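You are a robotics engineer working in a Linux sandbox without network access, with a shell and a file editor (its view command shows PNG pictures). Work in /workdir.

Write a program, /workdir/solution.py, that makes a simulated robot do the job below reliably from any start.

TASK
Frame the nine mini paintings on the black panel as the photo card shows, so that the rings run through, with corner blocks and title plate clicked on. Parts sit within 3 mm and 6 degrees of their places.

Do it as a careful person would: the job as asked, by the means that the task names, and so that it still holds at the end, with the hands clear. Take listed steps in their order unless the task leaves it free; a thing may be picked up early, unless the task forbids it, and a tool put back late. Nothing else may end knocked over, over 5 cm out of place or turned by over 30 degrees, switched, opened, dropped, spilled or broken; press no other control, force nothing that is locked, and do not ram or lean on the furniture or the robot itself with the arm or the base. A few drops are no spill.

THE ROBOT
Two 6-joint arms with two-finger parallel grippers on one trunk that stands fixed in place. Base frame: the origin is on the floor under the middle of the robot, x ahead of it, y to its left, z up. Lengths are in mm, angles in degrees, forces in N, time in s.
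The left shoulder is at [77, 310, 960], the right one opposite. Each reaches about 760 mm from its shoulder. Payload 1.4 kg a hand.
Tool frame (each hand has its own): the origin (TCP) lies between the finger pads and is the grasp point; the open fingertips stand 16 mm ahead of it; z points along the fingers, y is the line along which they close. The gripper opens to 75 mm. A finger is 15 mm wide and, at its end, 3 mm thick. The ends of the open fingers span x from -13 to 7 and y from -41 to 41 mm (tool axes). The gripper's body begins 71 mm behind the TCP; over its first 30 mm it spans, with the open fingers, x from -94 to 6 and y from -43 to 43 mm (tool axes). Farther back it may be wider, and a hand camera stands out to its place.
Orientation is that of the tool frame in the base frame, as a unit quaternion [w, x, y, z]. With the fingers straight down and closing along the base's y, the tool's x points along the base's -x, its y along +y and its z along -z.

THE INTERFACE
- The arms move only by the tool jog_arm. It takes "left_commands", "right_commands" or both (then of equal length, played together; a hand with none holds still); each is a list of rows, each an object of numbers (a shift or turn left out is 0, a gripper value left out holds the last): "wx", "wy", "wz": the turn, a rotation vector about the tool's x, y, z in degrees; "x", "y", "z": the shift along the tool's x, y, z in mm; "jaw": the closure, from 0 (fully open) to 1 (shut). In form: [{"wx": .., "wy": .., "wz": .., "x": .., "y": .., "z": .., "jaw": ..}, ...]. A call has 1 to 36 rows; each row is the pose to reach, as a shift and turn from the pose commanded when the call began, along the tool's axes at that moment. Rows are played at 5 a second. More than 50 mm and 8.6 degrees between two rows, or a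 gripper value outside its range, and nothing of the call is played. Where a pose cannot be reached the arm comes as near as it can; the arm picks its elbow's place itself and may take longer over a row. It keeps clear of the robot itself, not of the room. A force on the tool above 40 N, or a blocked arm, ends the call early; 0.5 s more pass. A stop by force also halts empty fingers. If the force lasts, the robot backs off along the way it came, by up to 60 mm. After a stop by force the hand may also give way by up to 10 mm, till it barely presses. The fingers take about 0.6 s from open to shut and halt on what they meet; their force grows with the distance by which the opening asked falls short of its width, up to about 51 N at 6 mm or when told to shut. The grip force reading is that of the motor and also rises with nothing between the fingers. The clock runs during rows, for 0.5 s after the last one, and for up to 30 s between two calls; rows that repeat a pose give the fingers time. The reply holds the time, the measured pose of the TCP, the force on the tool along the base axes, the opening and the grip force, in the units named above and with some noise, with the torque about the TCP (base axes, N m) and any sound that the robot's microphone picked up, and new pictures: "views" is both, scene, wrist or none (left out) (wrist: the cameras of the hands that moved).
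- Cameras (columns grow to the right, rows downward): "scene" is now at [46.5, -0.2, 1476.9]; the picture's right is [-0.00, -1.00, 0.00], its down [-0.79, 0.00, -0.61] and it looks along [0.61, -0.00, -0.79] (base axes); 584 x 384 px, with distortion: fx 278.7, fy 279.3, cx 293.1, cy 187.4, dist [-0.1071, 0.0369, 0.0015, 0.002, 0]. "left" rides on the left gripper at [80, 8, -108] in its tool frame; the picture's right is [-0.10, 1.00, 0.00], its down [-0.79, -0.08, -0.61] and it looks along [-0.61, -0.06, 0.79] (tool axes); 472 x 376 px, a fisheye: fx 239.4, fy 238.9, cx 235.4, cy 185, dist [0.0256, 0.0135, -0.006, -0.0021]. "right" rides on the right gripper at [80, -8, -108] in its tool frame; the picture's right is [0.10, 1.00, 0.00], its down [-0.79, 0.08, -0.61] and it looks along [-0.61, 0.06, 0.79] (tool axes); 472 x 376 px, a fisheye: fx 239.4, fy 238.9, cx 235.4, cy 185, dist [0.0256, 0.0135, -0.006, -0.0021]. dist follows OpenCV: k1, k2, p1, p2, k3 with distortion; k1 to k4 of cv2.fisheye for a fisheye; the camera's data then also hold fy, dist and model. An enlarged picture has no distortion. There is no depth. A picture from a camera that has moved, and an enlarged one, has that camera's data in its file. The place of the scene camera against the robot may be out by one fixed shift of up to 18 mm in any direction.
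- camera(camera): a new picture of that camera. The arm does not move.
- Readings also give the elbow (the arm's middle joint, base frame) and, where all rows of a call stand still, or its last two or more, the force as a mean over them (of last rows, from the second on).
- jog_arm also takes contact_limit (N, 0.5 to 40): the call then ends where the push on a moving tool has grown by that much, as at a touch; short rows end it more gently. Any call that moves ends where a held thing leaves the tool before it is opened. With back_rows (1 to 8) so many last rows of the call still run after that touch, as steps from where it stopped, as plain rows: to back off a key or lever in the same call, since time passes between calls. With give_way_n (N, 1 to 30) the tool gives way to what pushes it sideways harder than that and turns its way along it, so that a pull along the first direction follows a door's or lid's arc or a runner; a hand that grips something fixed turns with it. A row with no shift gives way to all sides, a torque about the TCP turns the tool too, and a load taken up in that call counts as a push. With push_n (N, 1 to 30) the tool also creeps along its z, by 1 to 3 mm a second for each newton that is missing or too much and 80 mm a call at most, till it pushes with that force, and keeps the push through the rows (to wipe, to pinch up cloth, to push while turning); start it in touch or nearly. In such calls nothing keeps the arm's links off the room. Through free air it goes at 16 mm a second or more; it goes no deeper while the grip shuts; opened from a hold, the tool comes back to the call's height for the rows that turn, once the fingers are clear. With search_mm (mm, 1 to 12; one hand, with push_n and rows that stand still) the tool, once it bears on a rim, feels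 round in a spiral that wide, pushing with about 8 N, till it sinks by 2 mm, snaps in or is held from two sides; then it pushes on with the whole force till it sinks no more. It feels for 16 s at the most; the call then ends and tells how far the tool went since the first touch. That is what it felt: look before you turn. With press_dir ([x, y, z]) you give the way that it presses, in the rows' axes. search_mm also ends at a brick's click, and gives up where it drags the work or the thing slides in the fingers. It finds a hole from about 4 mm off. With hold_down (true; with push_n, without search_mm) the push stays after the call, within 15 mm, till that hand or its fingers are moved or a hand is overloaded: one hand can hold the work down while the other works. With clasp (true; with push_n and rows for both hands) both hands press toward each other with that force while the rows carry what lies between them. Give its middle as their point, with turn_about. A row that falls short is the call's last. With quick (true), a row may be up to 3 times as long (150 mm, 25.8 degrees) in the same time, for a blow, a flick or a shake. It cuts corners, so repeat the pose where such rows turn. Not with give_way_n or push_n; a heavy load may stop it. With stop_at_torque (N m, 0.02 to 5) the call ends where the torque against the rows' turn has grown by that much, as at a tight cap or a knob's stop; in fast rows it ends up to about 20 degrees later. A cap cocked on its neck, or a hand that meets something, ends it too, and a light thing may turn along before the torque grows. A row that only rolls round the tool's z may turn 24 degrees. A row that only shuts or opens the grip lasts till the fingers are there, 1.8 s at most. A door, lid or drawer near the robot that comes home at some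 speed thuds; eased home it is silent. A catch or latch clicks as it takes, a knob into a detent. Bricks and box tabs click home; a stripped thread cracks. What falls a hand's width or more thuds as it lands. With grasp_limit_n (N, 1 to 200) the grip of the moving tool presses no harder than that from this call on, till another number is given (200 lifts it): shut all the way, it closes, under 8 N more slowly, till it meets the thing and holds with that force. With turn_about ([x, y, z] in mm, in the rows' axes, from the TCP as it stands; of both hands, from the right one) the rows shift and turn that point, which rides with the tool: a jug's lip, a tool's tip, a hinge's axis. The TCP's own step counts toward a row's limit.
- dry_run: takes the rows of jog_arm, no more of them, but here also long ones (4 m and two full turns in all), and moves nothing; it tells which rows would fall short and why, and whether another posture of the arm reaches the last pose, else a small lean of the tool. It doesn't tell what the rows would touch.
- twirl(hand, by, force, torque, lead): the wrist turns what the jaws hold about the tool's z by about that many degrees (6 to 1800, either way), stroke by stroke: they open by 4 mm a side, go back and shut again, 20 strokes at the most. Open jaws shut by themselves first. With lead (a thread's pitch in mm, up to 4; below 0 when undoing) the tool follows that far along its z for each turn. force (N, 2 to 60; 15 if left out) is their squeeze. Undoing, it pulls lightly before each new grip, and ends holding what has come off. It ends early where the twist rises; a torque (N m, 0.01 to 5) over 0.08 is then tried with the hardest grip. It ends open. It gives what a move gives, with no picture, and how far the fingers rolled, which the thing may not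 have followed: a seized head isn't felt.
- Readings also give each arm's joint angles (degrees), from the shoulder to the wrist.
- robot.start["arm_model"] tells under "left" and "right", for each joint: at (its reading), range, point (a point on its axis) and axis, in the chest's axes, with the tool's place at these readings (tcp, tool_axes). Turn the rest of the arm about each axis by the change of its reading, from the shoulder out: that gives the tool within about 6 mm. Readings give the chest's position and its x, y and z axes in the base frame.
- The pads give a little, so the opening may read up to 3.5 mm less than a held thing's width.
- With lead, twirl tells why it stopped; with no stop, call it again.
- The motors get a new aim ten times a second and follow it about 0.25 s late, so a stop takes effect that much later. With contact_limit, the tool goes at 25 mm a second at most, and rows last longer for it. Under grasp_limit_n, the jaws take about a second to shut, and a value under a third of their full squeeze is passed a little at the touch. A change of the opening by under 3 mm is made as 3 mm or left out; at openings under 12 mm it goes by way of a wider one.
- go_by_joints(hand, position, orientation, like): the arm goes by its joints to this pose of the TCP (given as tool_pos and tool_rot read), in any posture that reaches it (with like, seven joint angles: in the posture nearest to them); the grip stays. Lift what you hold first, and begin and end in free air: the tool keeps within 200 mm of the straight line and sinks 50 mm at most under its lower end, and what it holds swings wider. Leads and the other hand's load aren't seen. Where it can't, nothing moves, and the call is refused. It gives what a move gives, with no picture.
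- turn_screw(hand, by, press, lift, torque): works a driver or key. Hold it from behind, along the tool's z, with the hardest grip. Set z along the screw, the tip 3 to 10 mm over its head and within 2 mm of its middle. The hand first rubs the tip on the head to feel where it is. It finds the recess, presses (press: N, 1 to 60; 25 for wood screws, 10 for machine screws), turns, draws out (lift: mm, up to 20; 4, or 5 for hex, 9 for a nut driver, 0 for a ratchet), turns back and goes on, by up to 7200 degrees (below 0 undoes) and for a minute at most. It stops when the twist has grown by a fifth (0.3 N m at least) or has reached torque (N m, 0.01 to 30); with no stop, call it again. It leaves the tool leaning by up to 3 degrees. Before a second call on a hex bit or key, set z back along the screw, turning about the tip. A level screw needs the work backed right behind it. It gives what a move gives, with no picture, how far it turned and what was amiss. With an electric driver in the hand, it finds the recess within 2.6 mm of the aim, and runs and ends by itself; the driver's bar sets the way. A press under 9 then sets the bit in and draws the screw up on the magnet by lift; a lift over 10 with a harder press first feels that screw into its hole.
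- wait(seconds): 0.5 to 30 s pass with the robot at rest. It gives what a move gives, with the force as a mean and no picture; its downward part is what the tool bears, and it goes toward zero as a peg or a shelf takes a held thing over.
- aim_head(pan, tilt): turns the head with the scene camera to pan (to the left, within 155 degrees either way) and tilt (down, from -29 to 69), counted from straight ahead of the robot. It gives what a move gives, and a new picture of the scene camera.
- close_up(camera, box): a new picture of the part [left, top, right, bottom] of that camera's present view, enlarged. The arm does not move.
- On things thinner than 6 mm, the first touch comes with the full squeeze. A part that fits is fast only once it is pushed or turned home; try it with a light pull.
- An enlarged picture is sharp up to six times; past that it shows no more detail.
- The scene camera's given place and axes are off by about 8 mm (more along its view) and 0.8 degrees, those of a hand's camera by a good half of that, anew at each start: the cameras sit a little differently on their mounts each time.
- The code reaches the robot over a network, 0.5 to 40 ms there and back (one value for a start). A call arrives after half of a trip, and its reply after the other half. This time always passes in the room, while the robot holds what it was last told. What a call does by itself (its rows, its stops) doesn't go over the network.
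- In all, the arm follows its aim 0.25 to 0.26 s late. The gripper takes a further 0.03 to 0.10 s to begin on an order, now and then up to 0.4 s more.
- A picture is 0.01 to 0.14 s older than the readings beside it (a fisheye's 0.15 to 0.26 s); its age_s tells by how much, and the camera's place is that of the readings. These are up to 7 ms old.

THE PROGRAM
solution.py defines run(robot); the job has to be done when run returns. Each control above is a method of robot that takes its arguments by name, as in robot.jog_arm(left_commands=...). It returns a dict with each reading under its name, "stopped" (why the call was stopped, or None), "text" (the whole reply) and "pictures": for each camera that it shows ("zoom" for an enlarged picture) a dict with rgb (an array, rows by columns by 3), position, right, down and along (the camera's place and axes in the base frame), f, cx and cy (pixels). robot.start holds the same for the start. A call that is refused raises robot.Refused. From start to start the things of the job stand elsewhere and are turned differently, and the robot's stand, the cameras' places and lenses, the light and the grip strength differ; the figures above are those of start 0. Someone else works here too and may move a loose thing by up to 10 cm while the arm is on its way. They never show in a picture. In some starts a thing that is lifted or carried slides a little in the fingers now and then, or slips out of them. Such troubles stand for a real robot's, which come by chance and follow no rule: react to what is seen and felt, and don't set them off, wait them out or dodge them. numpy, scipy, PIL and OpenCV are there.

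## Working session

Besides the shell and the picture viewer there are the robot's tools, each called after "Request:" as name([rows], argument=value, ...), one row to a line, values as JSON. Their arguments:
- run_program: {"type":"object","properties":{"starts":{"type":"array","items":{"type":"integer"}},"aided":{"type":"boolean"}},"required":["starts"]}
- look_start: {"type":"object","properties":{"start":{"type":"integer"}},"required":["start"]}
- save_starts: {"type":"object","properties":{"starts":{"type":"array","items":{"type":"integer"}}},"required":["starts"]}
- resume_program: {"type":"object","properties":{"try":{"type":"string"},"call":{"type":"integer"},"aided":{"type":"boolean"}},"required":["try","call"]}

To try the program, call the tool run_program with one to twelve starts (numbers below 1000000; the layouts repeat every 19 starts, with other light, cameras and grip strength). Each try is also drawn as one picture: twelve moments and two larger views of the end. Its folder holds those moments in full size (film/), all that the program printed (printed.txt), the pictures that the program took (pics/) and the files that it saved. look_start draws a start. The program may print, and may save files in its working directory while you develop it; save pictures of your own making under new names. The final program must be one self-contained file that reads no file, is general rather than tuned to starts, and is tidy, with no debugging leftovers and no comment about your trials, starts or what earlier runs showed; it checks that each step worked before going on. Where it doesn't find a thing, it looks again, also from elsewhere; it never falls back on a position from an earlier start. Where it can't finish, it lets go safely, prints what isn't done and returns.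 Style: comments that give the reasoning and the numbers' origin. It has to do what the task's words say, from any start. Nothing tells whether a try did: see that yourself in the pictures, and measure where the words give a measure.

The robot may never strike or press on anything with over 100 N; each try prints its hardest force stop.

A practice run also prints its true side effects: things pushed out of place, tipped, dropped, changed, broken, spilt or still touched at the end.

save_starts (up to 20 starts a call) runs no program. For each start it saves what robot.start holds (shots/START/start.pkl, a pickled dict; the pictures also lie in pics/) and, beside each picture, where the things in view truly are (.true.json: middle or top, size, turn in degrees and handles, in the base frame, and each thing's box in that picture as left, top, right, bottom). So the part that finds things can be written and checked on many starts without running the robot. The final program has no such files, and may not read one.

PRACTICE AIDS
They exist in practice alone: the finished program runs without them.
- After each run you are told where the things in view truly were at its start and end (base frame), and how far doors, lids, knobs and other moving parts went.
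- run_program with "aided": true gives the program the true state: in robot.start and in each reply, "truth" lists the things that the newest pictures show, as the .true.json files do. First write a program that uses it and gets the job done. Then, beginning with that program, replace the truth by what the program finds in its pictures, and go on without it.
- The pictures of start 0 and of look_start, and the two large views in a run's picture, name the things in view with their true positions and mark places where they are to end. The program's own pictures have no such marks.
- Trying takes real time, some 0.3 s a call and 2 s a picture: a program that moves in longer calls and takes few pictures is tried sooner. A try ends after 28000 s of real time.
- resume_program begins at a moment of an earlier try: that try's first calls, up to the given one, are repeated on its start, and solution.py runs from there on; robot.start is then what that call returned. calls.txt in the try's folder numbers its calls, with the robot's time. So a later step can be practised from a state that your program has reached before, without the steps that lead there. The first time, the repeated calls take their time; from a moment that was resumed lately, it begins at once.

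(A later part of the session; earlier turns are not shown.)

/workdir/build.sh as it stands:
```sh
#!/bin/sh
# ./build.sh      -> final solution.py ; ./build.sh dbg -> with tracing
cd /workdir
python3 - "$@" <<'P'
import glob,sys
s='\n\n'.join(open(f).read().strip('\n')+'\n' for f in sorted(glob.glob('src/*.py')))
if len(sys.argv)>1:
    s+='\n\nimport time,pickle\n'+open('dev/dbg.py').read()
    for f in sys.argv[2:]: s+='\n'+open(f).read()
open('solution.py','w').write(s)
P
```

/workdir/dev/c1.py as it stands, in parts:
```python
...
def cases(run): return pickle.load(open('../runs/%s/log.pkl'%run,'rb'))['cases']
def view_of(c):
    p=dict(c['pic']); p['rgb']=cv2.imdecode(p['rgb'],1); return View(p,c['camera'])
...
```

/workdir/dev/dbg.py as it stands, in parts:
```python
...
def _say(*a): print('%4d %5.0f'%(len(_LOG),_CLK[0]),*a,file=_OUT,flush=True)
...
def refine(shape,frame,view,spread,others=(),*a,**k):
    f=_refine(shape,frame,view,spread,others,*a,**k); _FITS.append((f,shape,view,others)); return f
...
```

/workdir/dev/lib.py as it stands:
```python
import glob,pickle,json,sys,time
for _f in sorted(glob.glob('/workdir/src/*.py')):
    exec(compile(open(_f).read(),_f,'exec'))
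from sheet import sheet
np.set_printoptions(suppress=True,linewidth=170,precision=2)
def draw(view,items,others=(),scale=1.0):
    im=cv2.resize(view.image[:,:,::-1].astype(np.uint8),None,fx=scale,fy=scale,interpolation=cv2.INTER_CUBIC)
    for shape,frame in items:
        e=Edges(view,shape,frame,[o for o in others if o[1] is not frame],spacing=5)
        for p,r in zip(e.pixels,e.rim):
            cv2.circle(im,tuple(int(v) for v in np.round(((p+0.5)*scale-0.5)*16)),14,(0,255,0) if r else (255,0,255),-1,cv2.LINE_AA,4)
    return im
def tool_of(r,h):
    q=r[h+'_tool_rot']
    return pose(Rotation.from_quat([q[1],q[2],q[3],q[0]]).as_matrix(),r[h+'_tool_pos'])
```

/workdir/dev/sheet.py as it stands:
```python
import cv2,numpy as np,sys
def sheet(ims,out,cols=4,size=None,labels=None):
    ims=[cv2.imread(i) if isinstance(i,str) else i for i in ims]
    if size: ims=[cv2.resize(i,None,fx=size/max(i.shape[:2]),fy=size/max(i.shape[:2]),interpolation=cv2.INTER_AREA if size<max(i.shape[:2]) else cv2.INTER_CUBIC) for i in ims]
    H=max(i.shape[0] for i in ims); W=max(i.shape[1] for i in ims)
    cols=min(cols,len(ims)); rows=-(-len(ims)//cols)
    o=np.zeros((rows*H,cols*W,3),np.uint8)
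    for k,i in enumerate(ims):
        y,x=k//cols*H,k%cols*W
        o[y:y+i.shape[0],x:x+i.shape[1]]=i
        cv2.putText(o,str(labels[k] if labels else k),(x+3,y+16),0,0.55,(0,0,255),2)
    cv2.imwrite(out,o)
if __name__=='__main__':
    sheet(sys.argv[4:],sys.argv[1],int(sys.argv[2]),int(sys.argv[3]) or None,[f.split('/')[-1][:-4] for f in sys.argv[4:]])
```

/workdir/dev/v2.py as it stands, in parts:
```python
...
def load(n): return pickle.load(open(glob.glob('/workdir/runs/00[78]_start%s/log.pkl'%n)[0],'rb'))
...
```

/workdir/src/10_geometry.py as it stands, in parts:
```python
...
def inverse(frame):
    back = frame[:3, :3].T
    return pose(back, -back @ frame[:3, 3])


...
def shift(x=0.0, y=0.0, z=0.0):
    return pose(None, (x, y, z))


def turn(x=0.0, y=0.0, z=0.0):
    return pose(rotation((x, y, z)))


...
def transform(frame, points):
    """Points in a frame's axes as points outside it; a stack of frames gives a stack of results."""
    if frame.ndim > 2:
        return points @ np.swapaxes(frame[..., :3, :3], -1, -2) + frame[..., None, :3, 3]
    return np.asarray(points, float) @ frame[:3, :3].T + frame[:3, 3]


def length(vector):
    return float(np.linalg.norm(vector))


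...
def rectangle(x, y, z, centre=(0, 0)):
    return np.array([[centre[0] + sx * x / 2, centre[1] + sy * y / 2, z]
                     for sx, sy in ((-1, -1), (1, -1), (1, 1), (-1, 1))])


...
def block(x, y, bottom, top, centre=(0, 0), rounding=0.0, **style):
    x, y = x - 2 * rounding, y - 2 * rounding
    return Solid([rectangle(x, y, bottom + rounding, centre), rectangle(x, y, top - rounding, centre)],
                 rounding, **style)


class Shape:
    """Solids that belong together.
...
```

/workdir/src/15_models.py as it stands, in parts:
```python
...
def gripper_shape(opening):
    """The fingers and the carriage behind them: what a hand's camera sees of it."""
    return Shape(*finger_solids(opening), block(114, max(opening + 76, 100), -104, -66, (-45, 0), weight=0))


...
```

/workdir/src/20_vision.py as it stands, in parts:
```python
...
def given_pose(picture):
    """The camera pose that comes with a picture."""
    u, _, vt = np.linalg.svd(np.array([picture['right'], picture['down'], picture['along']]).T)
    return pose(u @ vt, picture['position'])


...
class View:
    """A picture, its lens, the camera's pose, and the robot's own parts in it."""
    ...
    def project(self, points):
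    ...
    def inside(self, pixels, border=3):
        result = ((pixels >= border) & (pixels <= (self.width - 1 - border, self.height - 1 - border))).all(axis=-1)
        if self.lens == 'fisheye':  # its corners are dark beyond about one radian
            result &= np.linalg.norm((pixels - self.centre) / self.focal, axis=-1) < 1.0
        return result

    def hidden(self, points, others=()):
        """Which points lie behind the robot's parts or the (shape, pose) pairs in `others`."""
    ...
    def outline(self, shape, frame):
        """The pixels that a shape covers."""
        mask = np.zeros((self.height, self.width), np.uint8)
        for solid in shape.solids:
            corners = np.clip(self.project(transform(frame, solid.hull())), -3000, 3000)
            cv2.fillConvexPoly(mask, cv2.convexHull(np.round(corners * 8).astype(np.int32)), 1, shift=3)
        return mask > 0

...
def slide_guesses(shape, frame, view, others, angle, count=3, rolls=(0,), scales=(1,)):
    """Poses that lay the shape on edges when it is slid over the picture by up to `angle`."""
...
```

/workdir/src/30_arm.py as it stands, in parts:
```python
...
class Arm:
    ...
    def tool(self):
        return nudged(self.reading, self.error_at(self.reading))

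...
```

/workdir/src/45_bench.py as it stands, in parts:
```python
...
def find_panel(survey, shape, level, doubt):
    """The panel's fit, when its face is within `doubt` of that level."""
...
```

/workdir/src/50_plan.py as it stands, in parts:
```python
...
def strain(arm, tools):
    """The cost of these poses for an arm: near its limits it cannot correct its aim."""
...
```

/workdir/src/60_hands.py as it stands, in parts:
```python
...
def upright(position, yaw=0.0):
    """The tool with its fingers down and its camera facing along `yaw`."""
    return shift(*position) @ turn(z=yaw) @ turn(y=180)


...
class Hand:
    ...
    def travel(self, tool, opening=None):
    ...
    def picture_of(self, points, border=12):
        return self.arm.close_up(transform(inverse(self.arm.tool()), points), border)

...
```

```bash
cd /workdir/dev && cat > k2.py <<'EOF'
from lib import *
def pic(f):
    p=json.load(open(f+'.json')); p['rgb']=cv2.imread(f+'.png')[:,:,::-1]; return p
ims=[]
for n in ('109','111'):
    p=pic('../runs/028_start51/pics/%s_zoom'%n); v=View(p,given_pose(p))
    if n=='109': P=shift(568,-10,751.6)@turn(z=-90)@shift(0,16,0)
    best=None
    for g in slide_guesses(PANEL,P,v,[(PLATE.shape,P@PLATE.seats[0])],8 if n=='109' else 2,5,rolls=(-4,0,4),scales=(0.95,1,1.05)):
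        f=refine(PANEL,g,v,[15,15,15,5,5,5],[(PLATE.shape,g@PLATE.seats[0])],pivot=v.camera[:3,3])
        if best is None or f.support>best.support: best=f
    P=best.pose; print(n,best.support,P[:3,3])
    for z in (0,2.5,5,7):
        if n=='111': ims.append(draw(v,[(PANEL,P),(Shape(block(80,22,0,12,seams=())),P@PLATE.seats[0]@shift(0,0,z))],[(PLATE.shape,P@PLATE.seats[0]@shift(0,0,z))][:0],1.8))
sheet(ims,'../view/a.jpg',2)
EOF
python3 k2.py
```

```text
109 0.754360840376962 [577.27 -36.32 745.47]
111 0.685136158787379 [574.88 -37.25 747.22]
```

View /workdir/view/a.jpg

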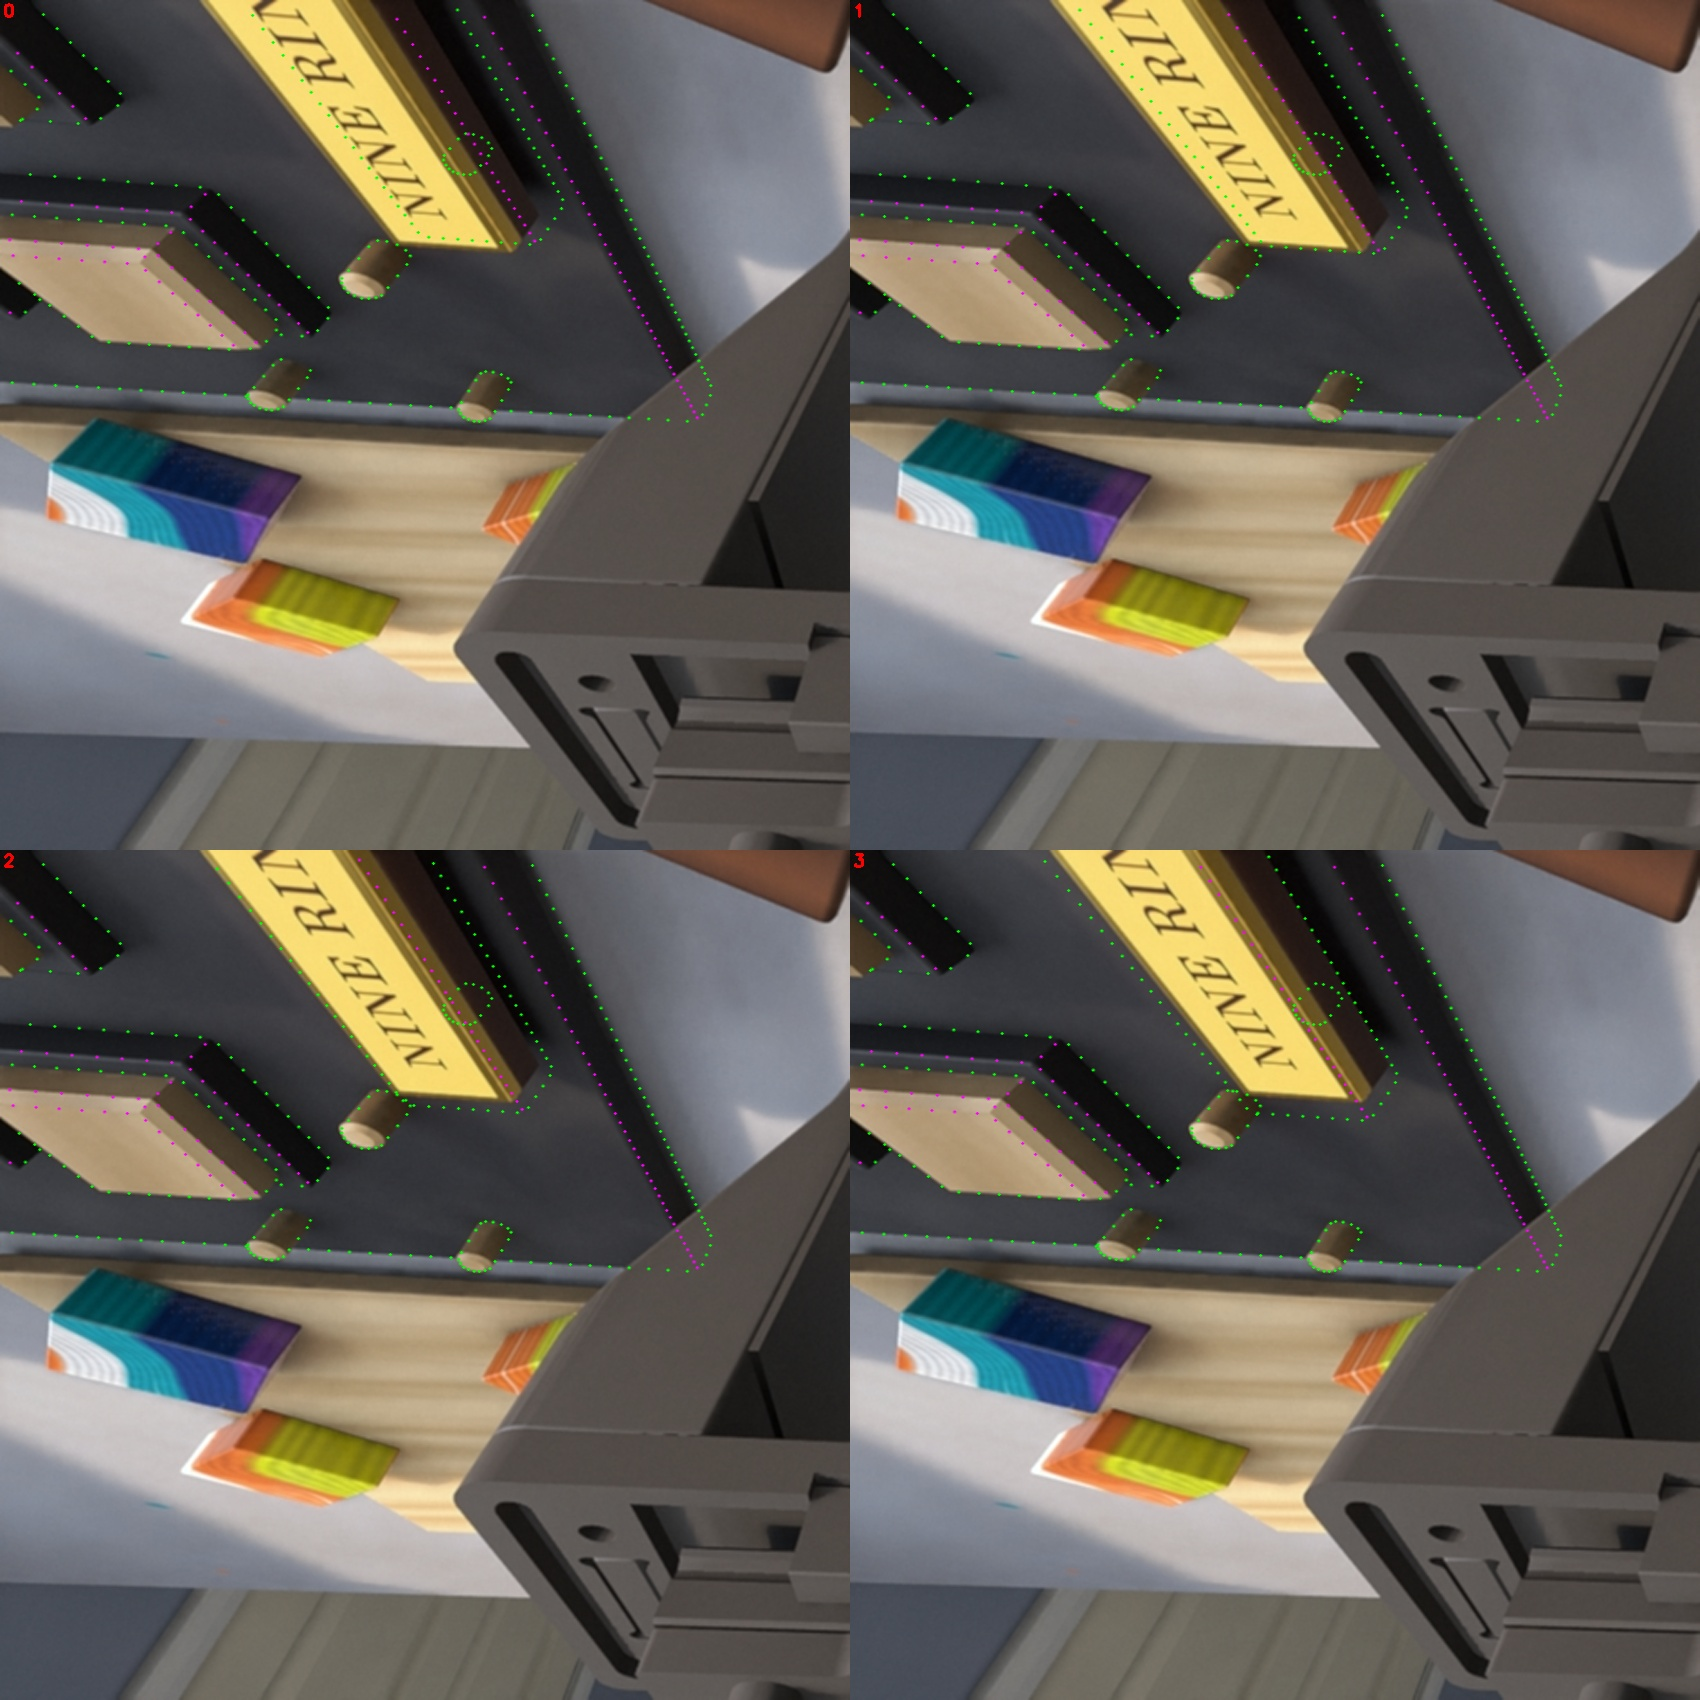

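```bash
cd /workdir/dev && cat c1.py; sed -n 150,260p ../src/10_geometry.py
```

```text
from lib import *
def cases(run): return pickle.load(open('../runs/%s/log.pkl'%run,'rb'))['cases']
def view_of(c):
    p=dict(c['pic']); p['rgb']=cv2.imdecode(p['rgb'],1); return View(p,c['camera'])
def crop(v,shape,frame,size=700,overlay=False,pad=25):
    px=v.project(transform(frame,shape.corners)); lo=np.maximum(px.min(0)-pad,0).astype(int); hi=(px.max(0)+pad).astype(int)
    s=size/max(hi-lo)
    im=draw(v,[(shape,frame)] if overlay else [],scale=s)
    lo=(lo*s).astype(int);hi=(hi*s).astype(int)
    return im[lo[1]:hi[1],lo[0]:hi[0]]
def row(ims):
    h=max(i.shape[0] for i in ims); return np.hstack([np.pad(i,((0,h-i.shape[0]),(0,4),(0,0))) for i in ims])
if __name__=='__main__':
    C=[c for c in cases(sys.argv[1]) if 'titl' in c['tag'] and c['call'] in map(int,sys.argv[2:])]
    a=row([crop(view_of(c),PLATE.shape,c['pose']) for c in C]); b=row([crop(view_of(c),PLATE.shape,c['pose'],overlay=True) for c in C])
    cv2.imwrite('../view/a.jpg',np.vstack([a,b]))
    for c in C: print(c['call'],c['tag'],c['support'],(inverse(c['pose'])@c['camera'])[:3,3],c['pic']['f'])
        """Which lines of sight from the eye to the points run through the solid."""
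        ahead = (points - eye) @ self.planes[:, :3].T
        room = self.planes[:, 3] + margin - self.planes[:, :3] @ eye
        share = room / np.where(np.abs(ahead) < 1e-9, 1e-9, ahead)
        enter = np.where(ahead <= -1e-9, share, 0).max(axis=1)
        leave = np.where(ahead > -1e-9, share, 1).min(axis=1)
        return enter < leave

    def moved(self, frame, weight):
        return Solid([transform(frame, ring) for ring in self.rings], self.rounding, self.creases, weight, self.seams)

    def hull(self):
        """Corners of the solid with its rounding."""
        return self.corners + self.rounding * np.sign(self.corners - self.middle)


def block(x, y, bottom, top, centre=(0, 0), rounding=0.0, **style):
    x, y = x - 2 * rounding, y - 2 * rounding
    return Solid([rectangle(x, y, bottom + rounding, centre), rectangle(x, y, top - rounding, centre)],
                 rounding, **style)


class Shape:
    """Solids that belong together.

    `lengthwise` is the weight of the edges along x: lowered, a long thing's ends still
    count. The edges of a `yellow` thing count only where yellow ends; those of a `plain`
    one show no better than creases where its own colour is behind them.
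    """

    def __init__(self, *solids, lengthwise=1.0, yellow=False, plain=False):
        self.solids, self.yellow, self.plain = solids, yellow, plain
        self.corners = np.vstack([s.hull() for s in solids])
        self.middles = np.array([s.middle for s in solids])
        self.radii = np.array([s.radius for s in solids])
        self.ends = np.vstack([s.corners[s.edges[:, :2]] for s in solids])
        self.sides = np.vstack([s.planes[s.edges[:, 2:]] for s in solids])
        self.breadths = np.vstack([s.breadths() for s in solids])
        self.owners = np.repeat(np.arange(len(solids)), [len(s.edges) for s in solids])
        self.style = np.array([[s.rounding, s.creases, s.weight] for s in solids])[self.owners]
        self.style[np.abs(unit(self.ends[:, 1] - self.ends[:, 0])[:, 0]) > 0.9, 2] *= lengthwise

    def distance(self, points, beyond=30.0):
        """Distance of each point to the shape, cut off at `beyond`."""
        result = np.full(len(points), beyond)
        low, high = points.min(axis=0), points.max(axis=0)
        gaps = np.linalg.norm(self.middles - np.clip(self.middles, low, high), axis=1) - self.radii
        for index in np.flatnonzero(gaps < beyond):
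            result = np.minimum(result, self.solids[index].distance(points))
        return result

    def hides(self, eye, points, margin, owners=None):
        """Which points the shape hides from the eye. No solid hides the points that it owns."""
        result = np.zeros(len(points), bool)
        rays, offsets = unit(points - eye), self.middles - eye
        miss = (offsets ** 2).sum(axis=1) - np.maximum(rays @ offsets.T, 0) ** 2
        near = miss < (self.radii + 2 * abs(margin)) ** 2
        if owners is not None:
            near[np.arange(len(points)), owners] = False
        for index in np.flatnonzero(near.any(axis=0)):
            some = np.flatnonzero(near[:, index])
            result[some] |= self.solids[index].crossed(eye, points[some], margin)
        return result

    def skin(self, spacing):
        """Points along all edges."""
        points = []
        for solid in self.solids:
            for a, b in solid.hull()[solid.edges[:, :2]]:
                points.append(np.linspace(a, b, math.ceil(length(b - a) / spacing) + 1))
        return np.unique(np.vstack(points).round(3), axis=0)

    def edges_seen(self, eye, spacing):
        """Points on the edges that face the eye, `spacing` radians apart.

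        Gives the points, the edges' directions, their weights, whether they
        belong to a solid's outline, and the direction out of that solid.
        """
        middles = self.ends.mean(axis=1)
        sight = unit(eye - middles)
        facing = np.einsum('ijk,ik->ij', self.sides[:, :, :3], sight)
        outline = (facing > 0).sum(axis=1) == 1
        # A crease is only told from the outline while both of its faces are some way from
        # edge-on or look a few pixels wide, and only shows where they meet at a good angle.
        ranges = np.linalg.norm(eye - middles, axis=1)
        wide = (facing > 0.12) | (facing * self.breadths > 0.5 * spacing * ranges[:, None])
        bend = (self.sides[:, 0, :3] * self.sides[:, 1, :3]).sum(axis=1)
        crease = wide.all(axis=1) & (bend < 0.9) & (self.style[:, 1] > 0)
        keep = np.flatnonzero((outline | crease) & (self.style[:, 2] > 0))
        spans = self.ends[keep, 1] - self.ends[keep, 0]
        seen = np.linalg.norm(np.cross(spans, sight[keep]), axis=1) / ranges[keep]
        counts = np.clip(np.round(seen / spacing), seen > spacing / 5, 80).astype(int)
        which = np.repeat(np.arange(len(keep)), counts)
        shares = (np.arange(len(which)) - np.repeat(np.cumsum(counts) - counts, counts) + 0.5) / counts[which]
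        edge = keep[which]
        points = self.ends[edge, 0] + shares[:, None] * spans[which]
        along = unit(spans[which])
        between = unit(self.sides[edge, :, :3].sum(axis=1))
        across = unit(np.cross(along, eye - points))
        across *= np.sign((across * between).sum(axis=1, keepdims=True) + 1e-9)
        rim = outline[edge]
        points += self.style[edge, :1] * np.where(rim[:, None], across, between)
        if self.plain:
            rim = rim & ~self.hides(eye, points + 0.3 * across + 100 * unit(points - eye), 0.0, self.owners[edge])
        weights = self.style[edge, 2] * np.where(rim, 1, self.style[edge, 1])
        free = np.ones(len(points), bool)
        if len(self.solids) > 1:
            free = ~self.hides(eye, points + 0.3 * across + 0.6 * unit(eye - points), 0.0, self.owners[edge])
        return points[free], along[free], weights[free], rim[free], across[free]
```

```bash
cd /workdir/dev && cat > k3.py <<'EOF'
from c1 import *
clicks={'017_start42':78,'017_start44':150,'017_start46':62,'017_start48':61,'016_start39':82,'016_start50':90,'016_start52':228,'027_start42':100,'027_start54':202,'027_start55':102,'025_start54':213}
out=[]
for run,c0 in clicks.items():
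    for c in cases(run):
        if c['tag']!='panel' or c['call']<=c0 or c['support']<0.6: continue
        F=c['pose']@PLATE.seats[0]; eye=(inverse(F)@c['camera'])[:3,3]
        if length(eye)>300: continue
        v=view_of(c); pts=transform(F,PLATE.shape.corners); px=v.project(pts)
        if not v.inside(px,8).all(): continue
        # yellow area share
        m=v.outline(Shape(block(74,16,11.9,12)),F); rgb=v.image[m]
        y=((rgb[:,0]>rgb[:,2]*1.5+10)&(rgb[:,1]>rgb[:,2]*1.3)&(rgb[:,1]>0.65*rgb[:,0])).mean()
        if y>0.8: out.append((run,c,eye,v.f/length(eye),y))
print(len(out))
pickle.dump(out,open('/tmp/plates.pkl','wb'))
for run,c,eye,s,y in out: print(run,c['call'],eye.round(),'%.1f %.2f'%(s,y))
EOF
python3 k3.py | awk 'NR==1 || NR%2==0' | head -50
```

```text
24
017_start42 275 [ 11. -23. 149.] 2.1 1.00
017_start44 300 [  7. -28. 145.] 2.0 1.00
017_start46 198 [168.  27. 138.] 1.5 0.96
016_start39 99 [140.  40. 101.] 1.7 0.95
016_start39 105 [138.  39.  87.] 1.5 0.82
016_start39 308 [-10. -13. 159.] 2.0 1.00
016_start50 282 [-12. -11. 155.] 2.1 1.00
016_start52 250 [  9. -15. 139.] 2.0 1.00
027_start42 276 [ 11. -22. 149.] 2.1 1.00
027_start54 223 [-10. -22. 143.] 2.0 1.00
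027_start55 253 [-10. -18. 148.] 2.0 1.00
025_start54 233 [-10. -22. 142.] 2.1 1.00
```

```bash
cd /workdir && grep -n "def strain" -A22 src/50_plan.py && tail -32 dev/dbg.py && cat > exp/tour.py <<'EOF'
class _Stop(BaseException): pass
_TOUR=[]
def _tour(hand,tag):
    bench,arm=hand.bench,hand.arm
    for off in ((0,-130),(110,-90),(150,0),(110,110),(0,150),(-110,110),(-150,0),(-110,-90),(0,-20)):
        seat=bench.panel@PLATE.seats[0]; eye=transform(seat,(*off,0)); eye[2]=bench.level+CRUISE+124
        tools=[]
        for yaw in range(0,360,10):
            t=upright((0,0,0),yaw); t=shift(*(eye-(t@arm.mount)[:3,3]))@t
            loc=transform(inverse(t),seat[:3,3]); cam=transform(inverse(t@arm.mount),seat[:3,3])
            ang=math.degrees(math.acos(cam[2]/length(cam)))
            v=View(dict(rgb=np.zeros((9,9,3)),f=100,cx=0,cy=0),t@arm.mount,[(gripper_shape(75),inverse(arm.mount),4)])
            if ang<44 and not v.hidden(transform(seat,PLATE.skin)).any(): tools.append(t)
        if not tools: _say('no view',off); continue
        c=strain(arm,np.array(tools))
        if c.min()>20: _say('no reach',off); continue
        hand.travel(tools[c.argmin()],75)
        seat=bench.panel@PLATE.seats[0]
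        p=hand.picture_of(transform(seat,rectangle(200,150,0,(0,40)))); hand.find_panel(p)
        seat=bench.panel@PLATE.seats[0]
        q=hand.picture_of(transform(seat,rectangle(90,30,6)),4)
        _TOUR.append(dict(tag=tag,wide=p,near=q,camera=arm.tool()@arm.mount,panel=bench.panel.copy(),screens=[(None,inverse(arm.mount),75)]))
        pickle.dump(_TOUR,open('tour.pkl','wb'))
_pick=Hand.pick
def pick(s,part,grasp):
    if part.kind is PLATE and not _TOUR: _tour(s,'bare')
    return _pick(s,part,grasp)
Hand.pick=pick
_press=Hand.press
def press(s,part):
    if part.kind is PLATE:
        _tour(s,'before'); _press(s,part); _tour(s,'after'); raise _Stop()
    _press(s,part)
Hand.press=press
_run0=run
def run(robot):
    try: _run0(robot)
    except _Stop: pass
EOF
./build.sh dbg exp/tour.py
```

```text
83:def strain(arm, tools):
84-    """The cost of these poses for an arm: near its limits it cannot correct its aim."""
85-    read = shift(*-arm.errors[10:13]) @ tools
86-    room = np.minimum(Posture(arm.base, read).room, Posture(arm.base, shift(z=HOVER) @ read).room + 2)
87-    lean = np.degrees(np.arccos(np.clip(-tools[..., 2, 2], -1, 1)))
88-    costs = np.where(room < 3, np.inf, np.maximum(14 - room, 0) ** 2 / 40 + (lean / 30) ** 2)
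89-    for failure in arm.failures:  # what has failed is not the first choice again
90-        near = np.linalg.norm(tools[..., :2, 3] - failure[:2, 3], axis=-1) < 25
91-        costs = costs + near * (0.7 + 1.5 * (angles_to(tools, failure) < 15))
92-    return costs
93-
94-
95-def grasp_costs(arms, terrain, frame, grasps):
96-    """The cost of each grasp on a thing at this pose, one row for each arm."""
97-    tools = frame @ np.array([grasp.frame for grasp in grasps])
98-    costs = np.array([strain(arm, tools) for arm in arms])
99-    widths = np.array([grasp.width for grasp in grasps])
100-    for width in set(widths):
101-        some = np.flatnonzero((widths == width) & (costs < np.inf).any(axis=0))
102-        costs[:, some] += crowding(terrain, tools[some], width)
103-    return costs
104-
105-
def _a_sits(s,c,r,p):
    _FITS[:]=[f for f in _FITS if f[1] is p.shape]
    _say('  SITS',p,r,_best('insp'+_tag(p.shape)),*['%.2f%s'%(f[0].support,twist_between(p.pose,f[0].pose)) for f in _FITS[:3]])
_wrap(Hand,'sits',None,_a_sits)
_wrap(Hand,'press',None,lambda s,c,r,p:_say('  PRESS',p,p.clicked))
_wrap(Hand,'slide_panel',lambda s,st,*a:_say('SLIDE',s.arm.name,s.bench.panel[:3,3],'to',st[:3,3]))
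_wrap(Job,'revisit',lambda s,p:_say('REVISIT',p,p.seat))
_wrap(Bench,'identify',None,lambda s,c,r,v,p:r or _say('  identify changed',p))
_wrap(Bench,'holes_show',None,lambda s,c,r,v,p,f:r and r>-.25 and _say('  holes %.2f'%r))
_HOME=[]
def _a_home(s,c,r,sv,p,fit):
    _HOME.append('%s%d:%.2f/%.1f/%.1f%s'%(p.kind.name[:2],p.seat,s.score(sv,p.kind,fit),*apart(fit.pose,p.pose),'' if r else '!!'))
_wrap(Bench,'seems_home',None,_a_home)
_wrap(Bench,'review',None,lambda s,c,r,sv,*a:(_HOME and _say('  home',*_HOME),_HOME.clear()))
_tinit=Trouble.__init__
def _ti(s,*a): _tinit(s,*a); _say('TROUBLE',*a)
Trouble.__init__=_ti
_wrap(Hand,'lower',None,lambda s,c,r,*a,**k:_say('  lower short',r if r is None else round(r,1),'F',s.arm.force))
_wrap(Hand,'shut',None,lambda s,c,r,w,q:_say('  shut',w,s.arm.opening))
_wrap(Arm,'find_fingers',_clr,lambda s,c,r:_say('mount',s.name,_best('mount'),twist_between(s.mount,inverse(r.pose)@s.mount)))
def _b_step(s,st): _say('STEP',st.part,st.part.pose[:3,3],st.arm.name,'cost %.1f lean %d seat'%(st.cost,st.grasp.lean),st.seat,st.push or st.goal[:3,3],'real %.0f'%(time.time()-_T0))
_wrap(Job,'carry_out',_b_step)
def _a_sv(s,c,r,survey,*a,**k):
    os.makedirs('ov',exist_ok=True); th=s.things(); im=_draw(survey.view,th,th); cv2.imwrite('ov/%04d_survey.jpg'%len(_LOG),im[0:600,60:1620] if im.shape[1]>1500 else im); _FITS.clear()
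    _say('survey',len(s.parts),'new',[str(p) for p in r or []] if len(r or [])<6 else len(r),'panel',s.panel[:3,3],round(heading(s.panel[:3,0]),1),'edge',s.edge[:3,3])
_wrap(Bench,'find_parts',None,_a_sv)
_run=run
def run(robot):
    try: _run(Rec(robot))
    except Exception: _say(traceback.format_exc()); raise
    finally:
        pickle.dump(dict(log=_LOG,cases=_CASES,seen=_SEEN),open('log.pkl','wb')); _say('END real %.0f'%(time.time()-_T0))
```

Request:
run_program(starts=[55,42,48])

```text
start 55: the program ran to its end; ended at 235 s after 195 calls; force stops 0; side effects: none; picture: runs/030_start55/film.png
truly, at the start (base frame, mm): backing panel middle [568.0, 140.0, 754.0], turned -90.0 degrees; mini painting middle [331.0, 439.0, 755.0], turned 147.0 degrees; mini painting middle [689.0, 546.0, 748.0], turned -5.0 degrees; mini painting middle [345.0, 592.0, 754.0], turned 84.0 degrees; mini painting middle [446.0, 618.0, 748.0], turned -20.0 degrees; mini painting middle [599.0, 322.0, 757.0], turned -110.0 degrees; mini painting middle [585.0, 625.0, 748.0], turned -9.0 degrees; mini painting middle [449.0, 335.0, 757.0], turned 47.0 degrees; mini painting middle [752.0, 339.0, 748.0], turned -38.0 degrees; mini painting middle [512.0, 447.0, 757.0], turned 93.0 degrees; frame rail middle [419.0, -27.0, 762.0], turned 171.0 degrees; frame rail middle [522.0, -88.0, 762.0], turned -3.0 degrees; frame rail middle [520.0, -138.0, 762.0], turned -3.0 degrees; frame rail middle [518.0, -187.0, 762.0], turned -3.0 degrees; corner block middle [396.0, -346.0, 757.0], turned 73.0 degrees; corner block middle [679.0, -32.0, 755.0], turned 174.0 degrees
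truly, at the end (base frame, mm): backing panel middle [568.0, 140.0, 754.0], turned -90.0 degrees; mini painting middle [331.0, 439.0, 755.0], turned 147.0 degrees; mini painting middle [689.0, 546.0, 748.0], turned -5.0 degrees; mini painting middle [345.0, 592.0, 754.0], turned 84.0 degrees; mini painting middle [446.0, 618.0, 748.0], turned -20.0 degrees; mini painting middle [599.0, 322.0, 757.0], turned -110.0 degrees; mini painting middle [585.0, 625.0, 748.0], turned -9.0 degrees; mini painting middle [449.0, 335.0, 757.0], turned 47.0 degrees; mini painting middle [752.0, 339.0, 748.0], turned -38.0 degrees; mini painting middle [512.0, 447.0, 757.0], turned 93.0 degrees; frame rail middle [473.0, 140.0, 765.0], turned 90.0 degrees; frame rail middle [522.0, -88.0, 762.0], turned -3.0 degrees; frame rail middle [520.0, -138.0, 762.0], turned -3.0 degrees; frame rail middle [518.0, -187.0, 762.0], turned -3.0 degrees; corner block middle [396.0, -346.0, 757.0], turned 73.0 degrees; corner block middle [679.0, -32.0, 755.0], turned 174.0 degrees

start 42: the program ran to its end; ended at 249 s after 177 calls; force stops 0; side effects: none; picture: runs/030_start42/film.png
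truly, at the start (base frame, mm): backing panel middle [568.0, -60.0, 754.0], turned -90.0 degrees; mini painting middle [370.0, -18.0, 748.0], turned -153.0 degrees; mini painting middle [521.0, 111.0, 755.0], turned 12.0 degrees; mini painting middle [416.0, 229.0, 757.0], turned -163.0 degrees; mini painting middle [620.0, 396.0, 754.0], turned 12.0 degrees; mini painting middle [576.0, 241.0, 757.0], turned 107.0 degrees; mini painting middle [391.0, 407.0, 753.0], turned 31.0 degrees; mini painting middle [500.0, 474.0, 748.0], turned 32.0 degrees; mini painting middle [355.0, 116.0, 755.0], turned 141.0 degrees; mini painting middle [503.0, 217.0, 757.0], turned -95.0 degrees; frame rail middle [428.0, -207.0, 750.0], turned -180.0 degrees; frame rail middle [603.0, -304.0, 762.0], turned -175.0 degrees; frame rail middle [520.0, -353.0, 762.0], turned 1.0 degrees; frame rail middle [521.0, -403.0, 762.0], turned 1.0 degrees; corner block middle [494.0, -599.0, 757.0], turned -38.0 degrees; corner block middle [390.0, -281.0, 766.0], turned -28.0 degrees
truly, at the end (base frame, mm): backing panel middle [568.0, -60.0, 754.0], turned -90.0 degrees; mini painting middle [370.0, -18.0, 748.0], turned -153.0 degrees; mini painting middle [521.0, 111.0, 755.0], turned 12.0 degrees; mini painting middle [416.0, 229.0, 757.0], turned -163.0 degrees; mini painting middle [620.0, 396.0, 754.0], turned 12.0 degrees; mini painting middle [576.0, 241.0, 757.0], turned 107.0 degrees; mini painting middle [391.0, 407.0, 753.0], turned 31.0 degrees; mini painting middle [500.0, 474.0, 748.0], turned 32.0 degrees; mini painting middle [355.0, 116.0, 755.0], turned 141.0 degrees; mini painting middle [503.0, 217.0, 757.0], turned -95.0 degrees; frame rail middle [428.0,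 -207.0, 750.0], turned -180.0 degrees; frame rail middle [603.0, -304.0, 762.0], turned -175.0 degrees; frame rail middle [520.0, -353.0, 762.0], turned 1.0 degrees; frame rail middle [521.0, -403.0, 762.0], turned 1.0 degrees; corner block middle [494.0, -599.0, 757.0], turned -38.0 degrees; corner block middle [390.0, -281.0, 766.0], turned -28.0 degrees

start 48: the program ran to its end; ended at 227 s after 198 calls; force stops 0; side effects: none; picture: runs/030_start48/film.png
truly, at the start (base frame, mm): backing panel middle [518.0, -110.0, 754.0], turned -90.0 degrees; mini painting middle [493.0, 133.0, 757.0], turned -58.0 degrees; mini painting middle [398.0, 369.0, 753.0], turned -9.0 degrees; mini painting middle [642.0, 82.0, 748.0], turned -16.0 degrees; mini painting middle [641.0, 373.0, 748.0], turned 122.0 degrees; mini painting middle [299.0, 269.0, 757.0], turned 8.0 degrees; mini painting middle [302.0, 176.0, 757.0], turned -66.0 degrees; mini painting middle [333.0, -210.0, 748.0], turned 87.0 degrees; mini painting middle [356.0, 98.0, 757.0], turned 165.0 degrees; mini painting middle [415.0, 220.0, 757.0], turned -63.0 degrees; frame rail middle [469.0, -292.0, 762.0], turned 2.0 degrees; frame rail middle [634.0, -353.0, 753.0], turned -103.0 degrees; frame rail middle [472.0, -392.0, 762.0], turned 2.0 degrees; frame rail middle [474.0, -442.0, 762.0], turned 2.0 degrees; corner block middle [346.0, -615.0, 757.0], turned 113.0 degrees; corner block middle [386.0, -532.0, 766.0], turned 43.0 degrees
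truly, at the end (base frame, mm): backing panel middle [518.0, -110.0, 754.0], turned -90.0 degrees; mini painting middle [493.0, 133.0, 757.0], turned -58.0 degrees; mini painting middle [398.0, 369.0, 753.0], turned -9.0 degrees; mini painting middle [642.0, 82.0, 748.0], turned -16.0 degrees; mini painting middle [641.0, 373.0, 748.0], turned 122.0 degrees; mini painting middle [299.0, 269.0, 757.0], turned 8.0 degrees; mini painting middle [302.0, 176.0, 757.0], turned -66.0 degrees; mini painting middle [333.0, -210.0, 748.0], turned 87.0 degrees; mini painting middle [356.0, 98.0, 757.0], turned 165.0 degrees; mini painting middle [415.0, 220.0, 757.0], turned -63.0 degrees; frame rail middle [469.0, -292.0, 762.0], turned 2.0 degrees; frame rail middle [634.0, -353.0, 753.0], turned -103.0 degrees; frame rail middle [472.0, -392.0, 762.0], turned 2.0 degrees; frame rail middle [474.0, -442.0, 762.0], turned 2.0 degrees; corner block middle [346.0, -615.0, 757.0], turned 113.0 degrees; corner block middle [386.0, -532.0, 766.0], turned 43.0 degrees
```

```bash
cd /workdir/dev && for r in 55 42 48; do grep "SITS title\|PRESS title\|no \|TROUBLE" ../runs/030_start$r/trace.txt | cut -c1-150 | sed 's/  */ /g' | tr '\n' ';'; echo; done; cat > k4.py <<'EOF'
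from c1 import *
T={r:pickle.load(open('../runs/030_start%d/tour.pkl'%r,'rb')) for r in (55,42,48)}
if __name__=='__main__':
    r=int(sys.argv[1]); ims=[];lab=[]
    for t in T[r]:
        if t['tag'] not in sys.argv[2:]: continue
        v=View(t['near'],t['camera']); F=t['panel']@PLATE.seats[0]
        ims.append(draw(v,[(Shape(block(80,22,0,12)),F)] if t['tag']!='bare' else [(PANEL,t['panel'])],scale=1.25)); lab.append('%s %s'%(t['tag'],(inverse(F)@t['camera'])[:3,3].round()))
    sheet(ims,'../view/a.jpg',3,labels=lab)
EOF
python3 k4.py 55 after
```

```text
 65 88 no reach (150, 0); 70 96 no reach (0, 150); 118 146 SITS title plate True s0.96 n59/3 0.96[-0.1 -0.3 0.1 -0.1 0. -0.3] 0.88[-0.3 0.9 1.7 1.1 -0.2 -0.3] 0.67[-0.1 -0.3 3.1 1.5 -0.2 -; 128 158 no reach (150, 0); 133 167 no reach (0, 150); 159 195 PRESS title plate True; 169 203 no reach (150, 0); 174 212 no reach (0, 150);
 72 112 no reach (0, 150); 72 112 no reach (-110, 110); 72 112 no reach (-150, 0); 110 163 SITS title plate True s0.91 n78/3 0.89[ 0.1 -0.1 -0.2 -0.3 0.6 0.1] 0.91[ 0.1 0.6 -0. -2.2 0.5 0.2] 0.80[ 0.3 0.9 1.4 -0.2 0.2 ; 130 182 no reach (0, 150); 130 182 no reach (-110, 110); 130 182 no reach (-150, 0); 146 207 PRESS title plate True; 166 226 no reach (0, 150); 166 226 no reach (-110, 110); 166 226 no reach (-150, 0);
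 101 122 SITS title plate True s0.91 n78/3 0.91[ 0. 0.3 -1. -0.9 -0. 0.2] 0.81[ 0. 0.8 -0.9 -2. 0.1 0.2] 0.69[ 0.1 1.1 0.3 -0.2 0.3 ; 152 176 PRESS title plate True;
```

View /workdir/view/a.jpg

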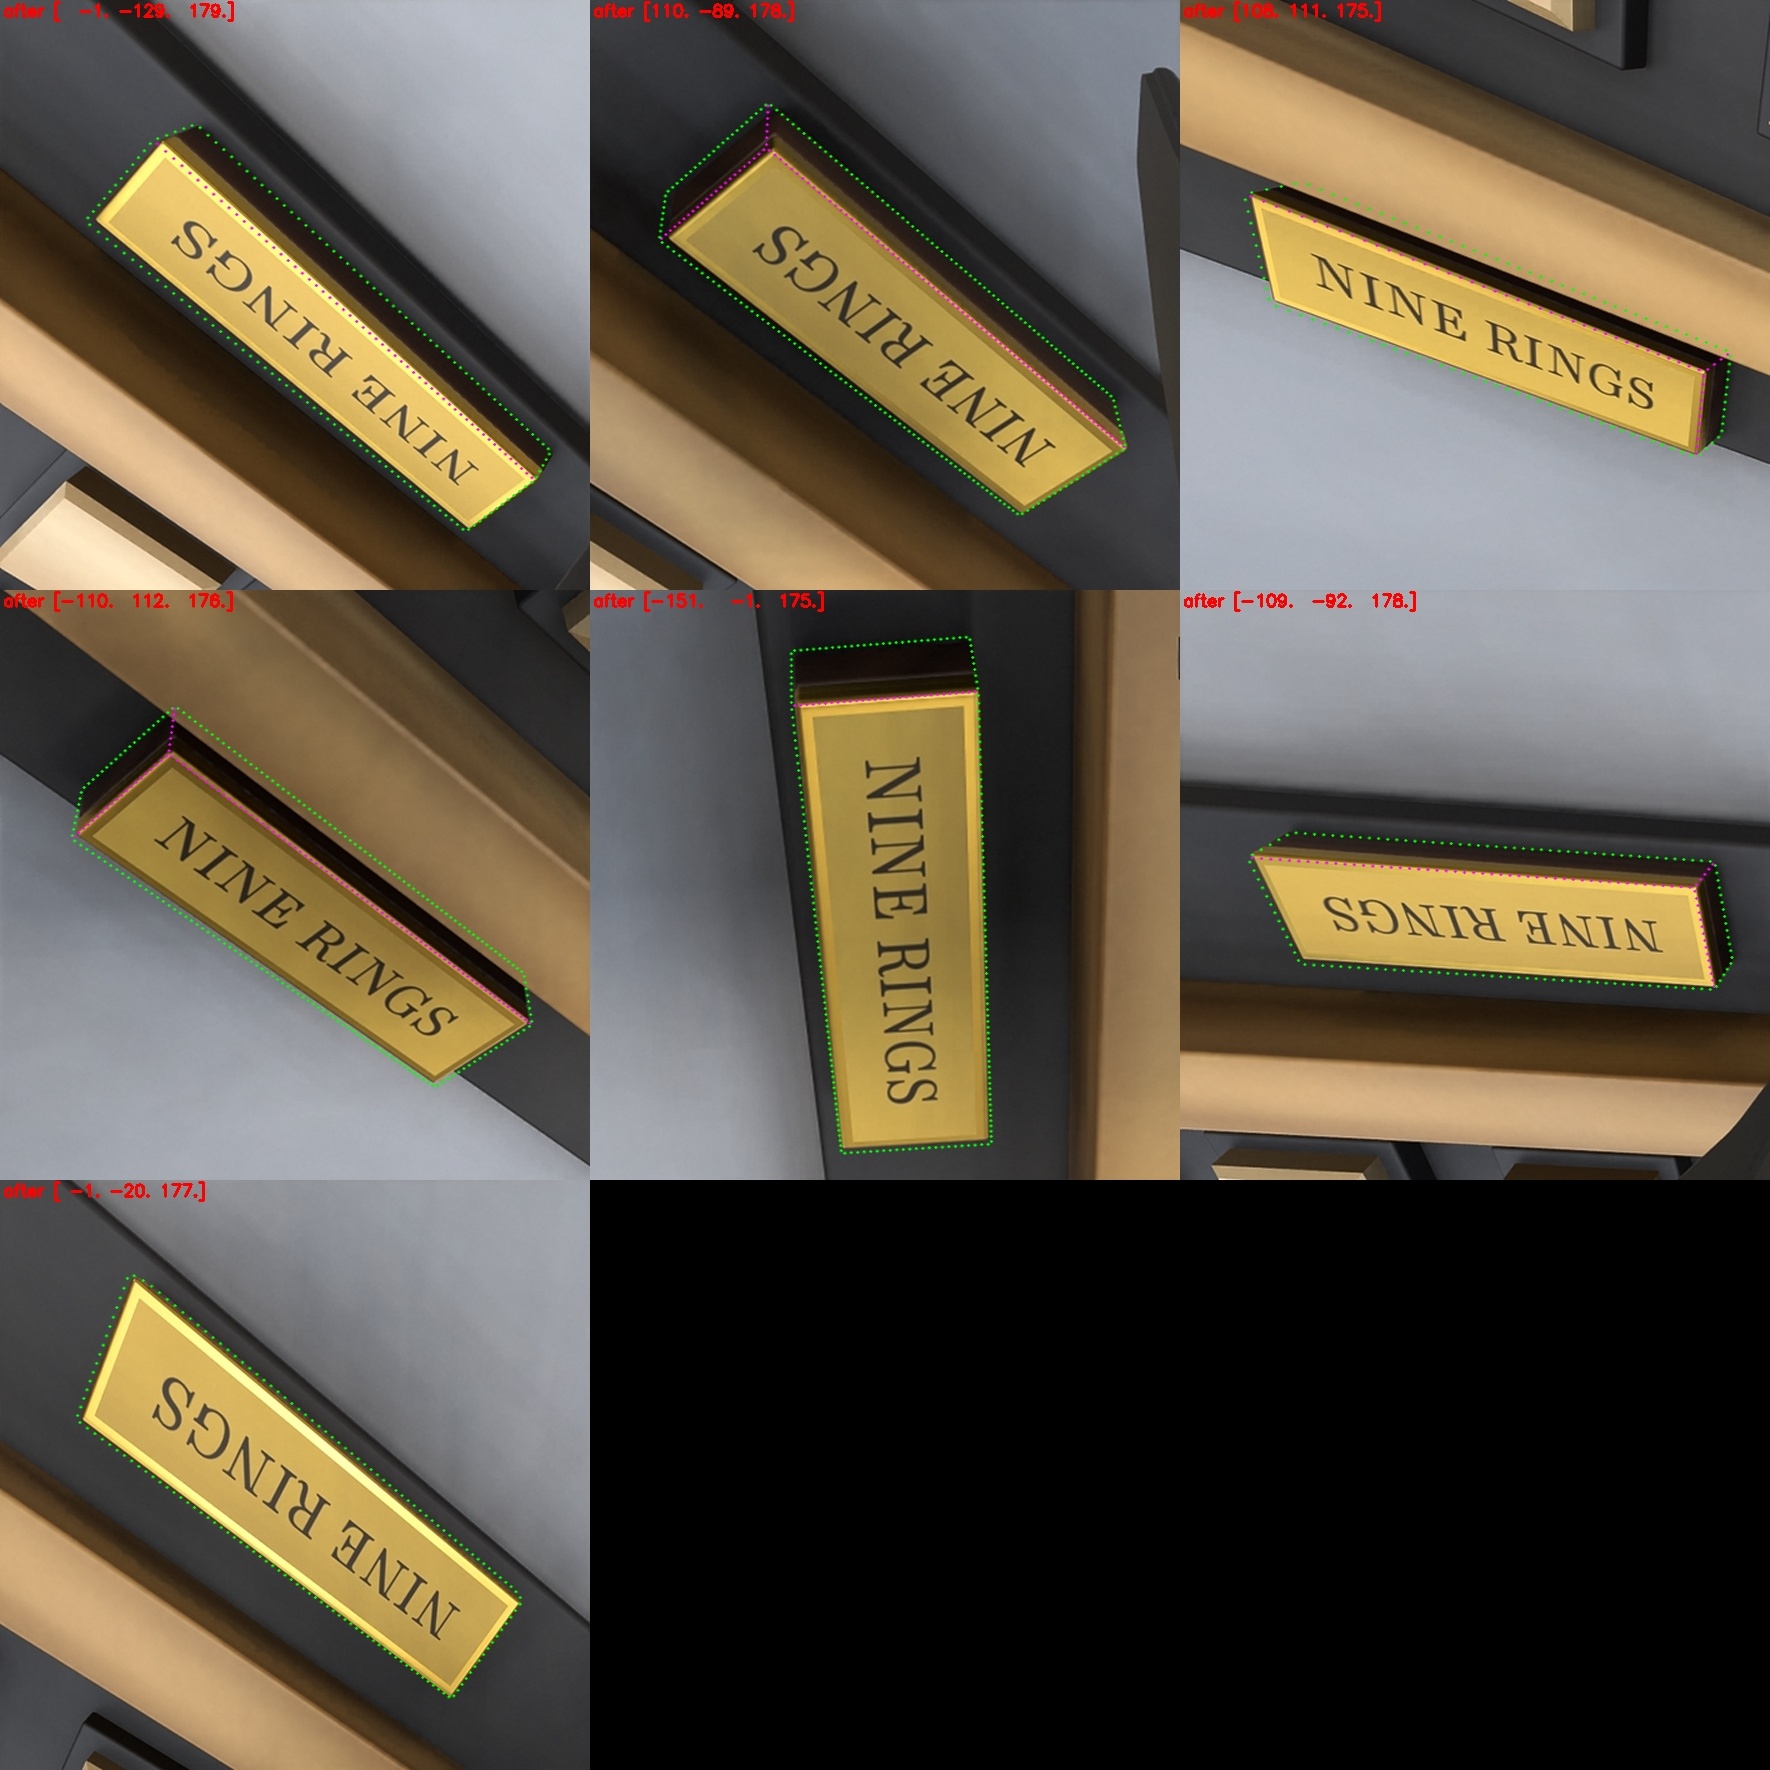

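```bash
cd /workdir && grep -n "PLATE\|title\|INK\|letter" src/4*.py src/50*.py src/55*.py && grep -n "def identify" -A45 src/45_bench.py
```

```text
src/40_card.py:29:        self.title = self.script(view, frame @ PLATE.seats[0], 66, 12)
src/40_card.py:82:    def title_match(self, view, frame):
src/40_card.py:83:        """How like the plate's title is to the card's: about 0.8 the right way round, else 0.4."""
src/40_card.py:84:        face = self.script(view, frame @ shift(z=PLATE.size[2]), 76, 18)
src/40_card.py:85:        return max(cv2.matchTemplate(face, cv2.resize(self.title, None, fx=scale, fy=scale), cv2.TM_CCOEFF_NORMED).max()
src/45_bench.py:96:            PLATE: ramp(yellow - red, 0.28, 0.52) * ramp(red, -0.1, 0) * (1 - dark),
src/45_bench.py:348:            elif kind is PLATE:
src/45_bench.py:402:            size, margin = {RAIL: ((195, 24), 6), CORNER: ((38, 38), 8), PLATE: ((80, 22), 2)}.get(kind, ((54, 54), 2))
src/45_bench.py:473:        """Turns a part's pose to suit its picture, title or holes. Tells whether it was right before."""
src/45_bench.py:483:        elif part.kind is PLATE:
src/45_bench.py:484:            if self.card.title_match(view, before @ turn(z=180)) > self.card.title_match(view, before) + 0.1:
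src/50_plan.py:37:            grasps[PLATE].append(Grasp(frame, 22, lean, abs(offset) / 12, offset == 0))
src/50_plan.py:220:    lengthy = part.kind in (RAIL, PLATE) and np.ptp(across) > 0.8 * part.kind.size[0]
472:    def identify(self, view, part):
473-        """Turns a part's pose to suit its picture, title or holes. Tells whether it was right before."""
474-        before = part.pose
475-        if part.kind is PAINTING:
476-            likeness = self.card.likeness(view, before)
477-            if likeness.max() > max(0.7, likeness[part.cell, 0] + 0.06):
478-                cell, quarters = map(int, np.unravel_index(likeness.argmax(), likeness.shape))
479-                for other in self.parts:
480-                    if other.cell == cell and other is not part:  # the two were taken for each other
481-                        other.cell, other.seat, other.home = part.cell, None, False
482-                part.cell, part.pose = cell, before @ turn(z=90 * quarters)
483-        elif part.kind is PLATE:
484-            if self.card.title_match(view, before @ turn(z=180)) > self.card.title_match(view, before) + 0.1:
485-                part.pose = before @ turn(z=180)
486-        elif part.kind is RAIL:
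487-            flipped = before @ shift(z=RAIL.size[2]) @ turn(y=180)
488-            if self.holes_show(view, part, flipped) > self.holes_show(view, part, before):
489-                part.pose = flipped
490-        return part.pose is before
491-
492-    def holes_show(self, view, rail, frame):
493-        """Above zero if the rail's holes are seen where this pose has them, below if not; zero if out of sight."""
494-        if frame[:3, 2] @ unit(frame[:3, 3] - view.camera[:3, 3]) < 0.25:
495-            return 0.0
496-        fit = refine(HOLES, frame, view, [2, 2, 2, 0.5, 0.5, 0.5], self.things(rail), reaches=(5, 3))
497-        return fit.support - 0.4 if fit.count else 0.0
```

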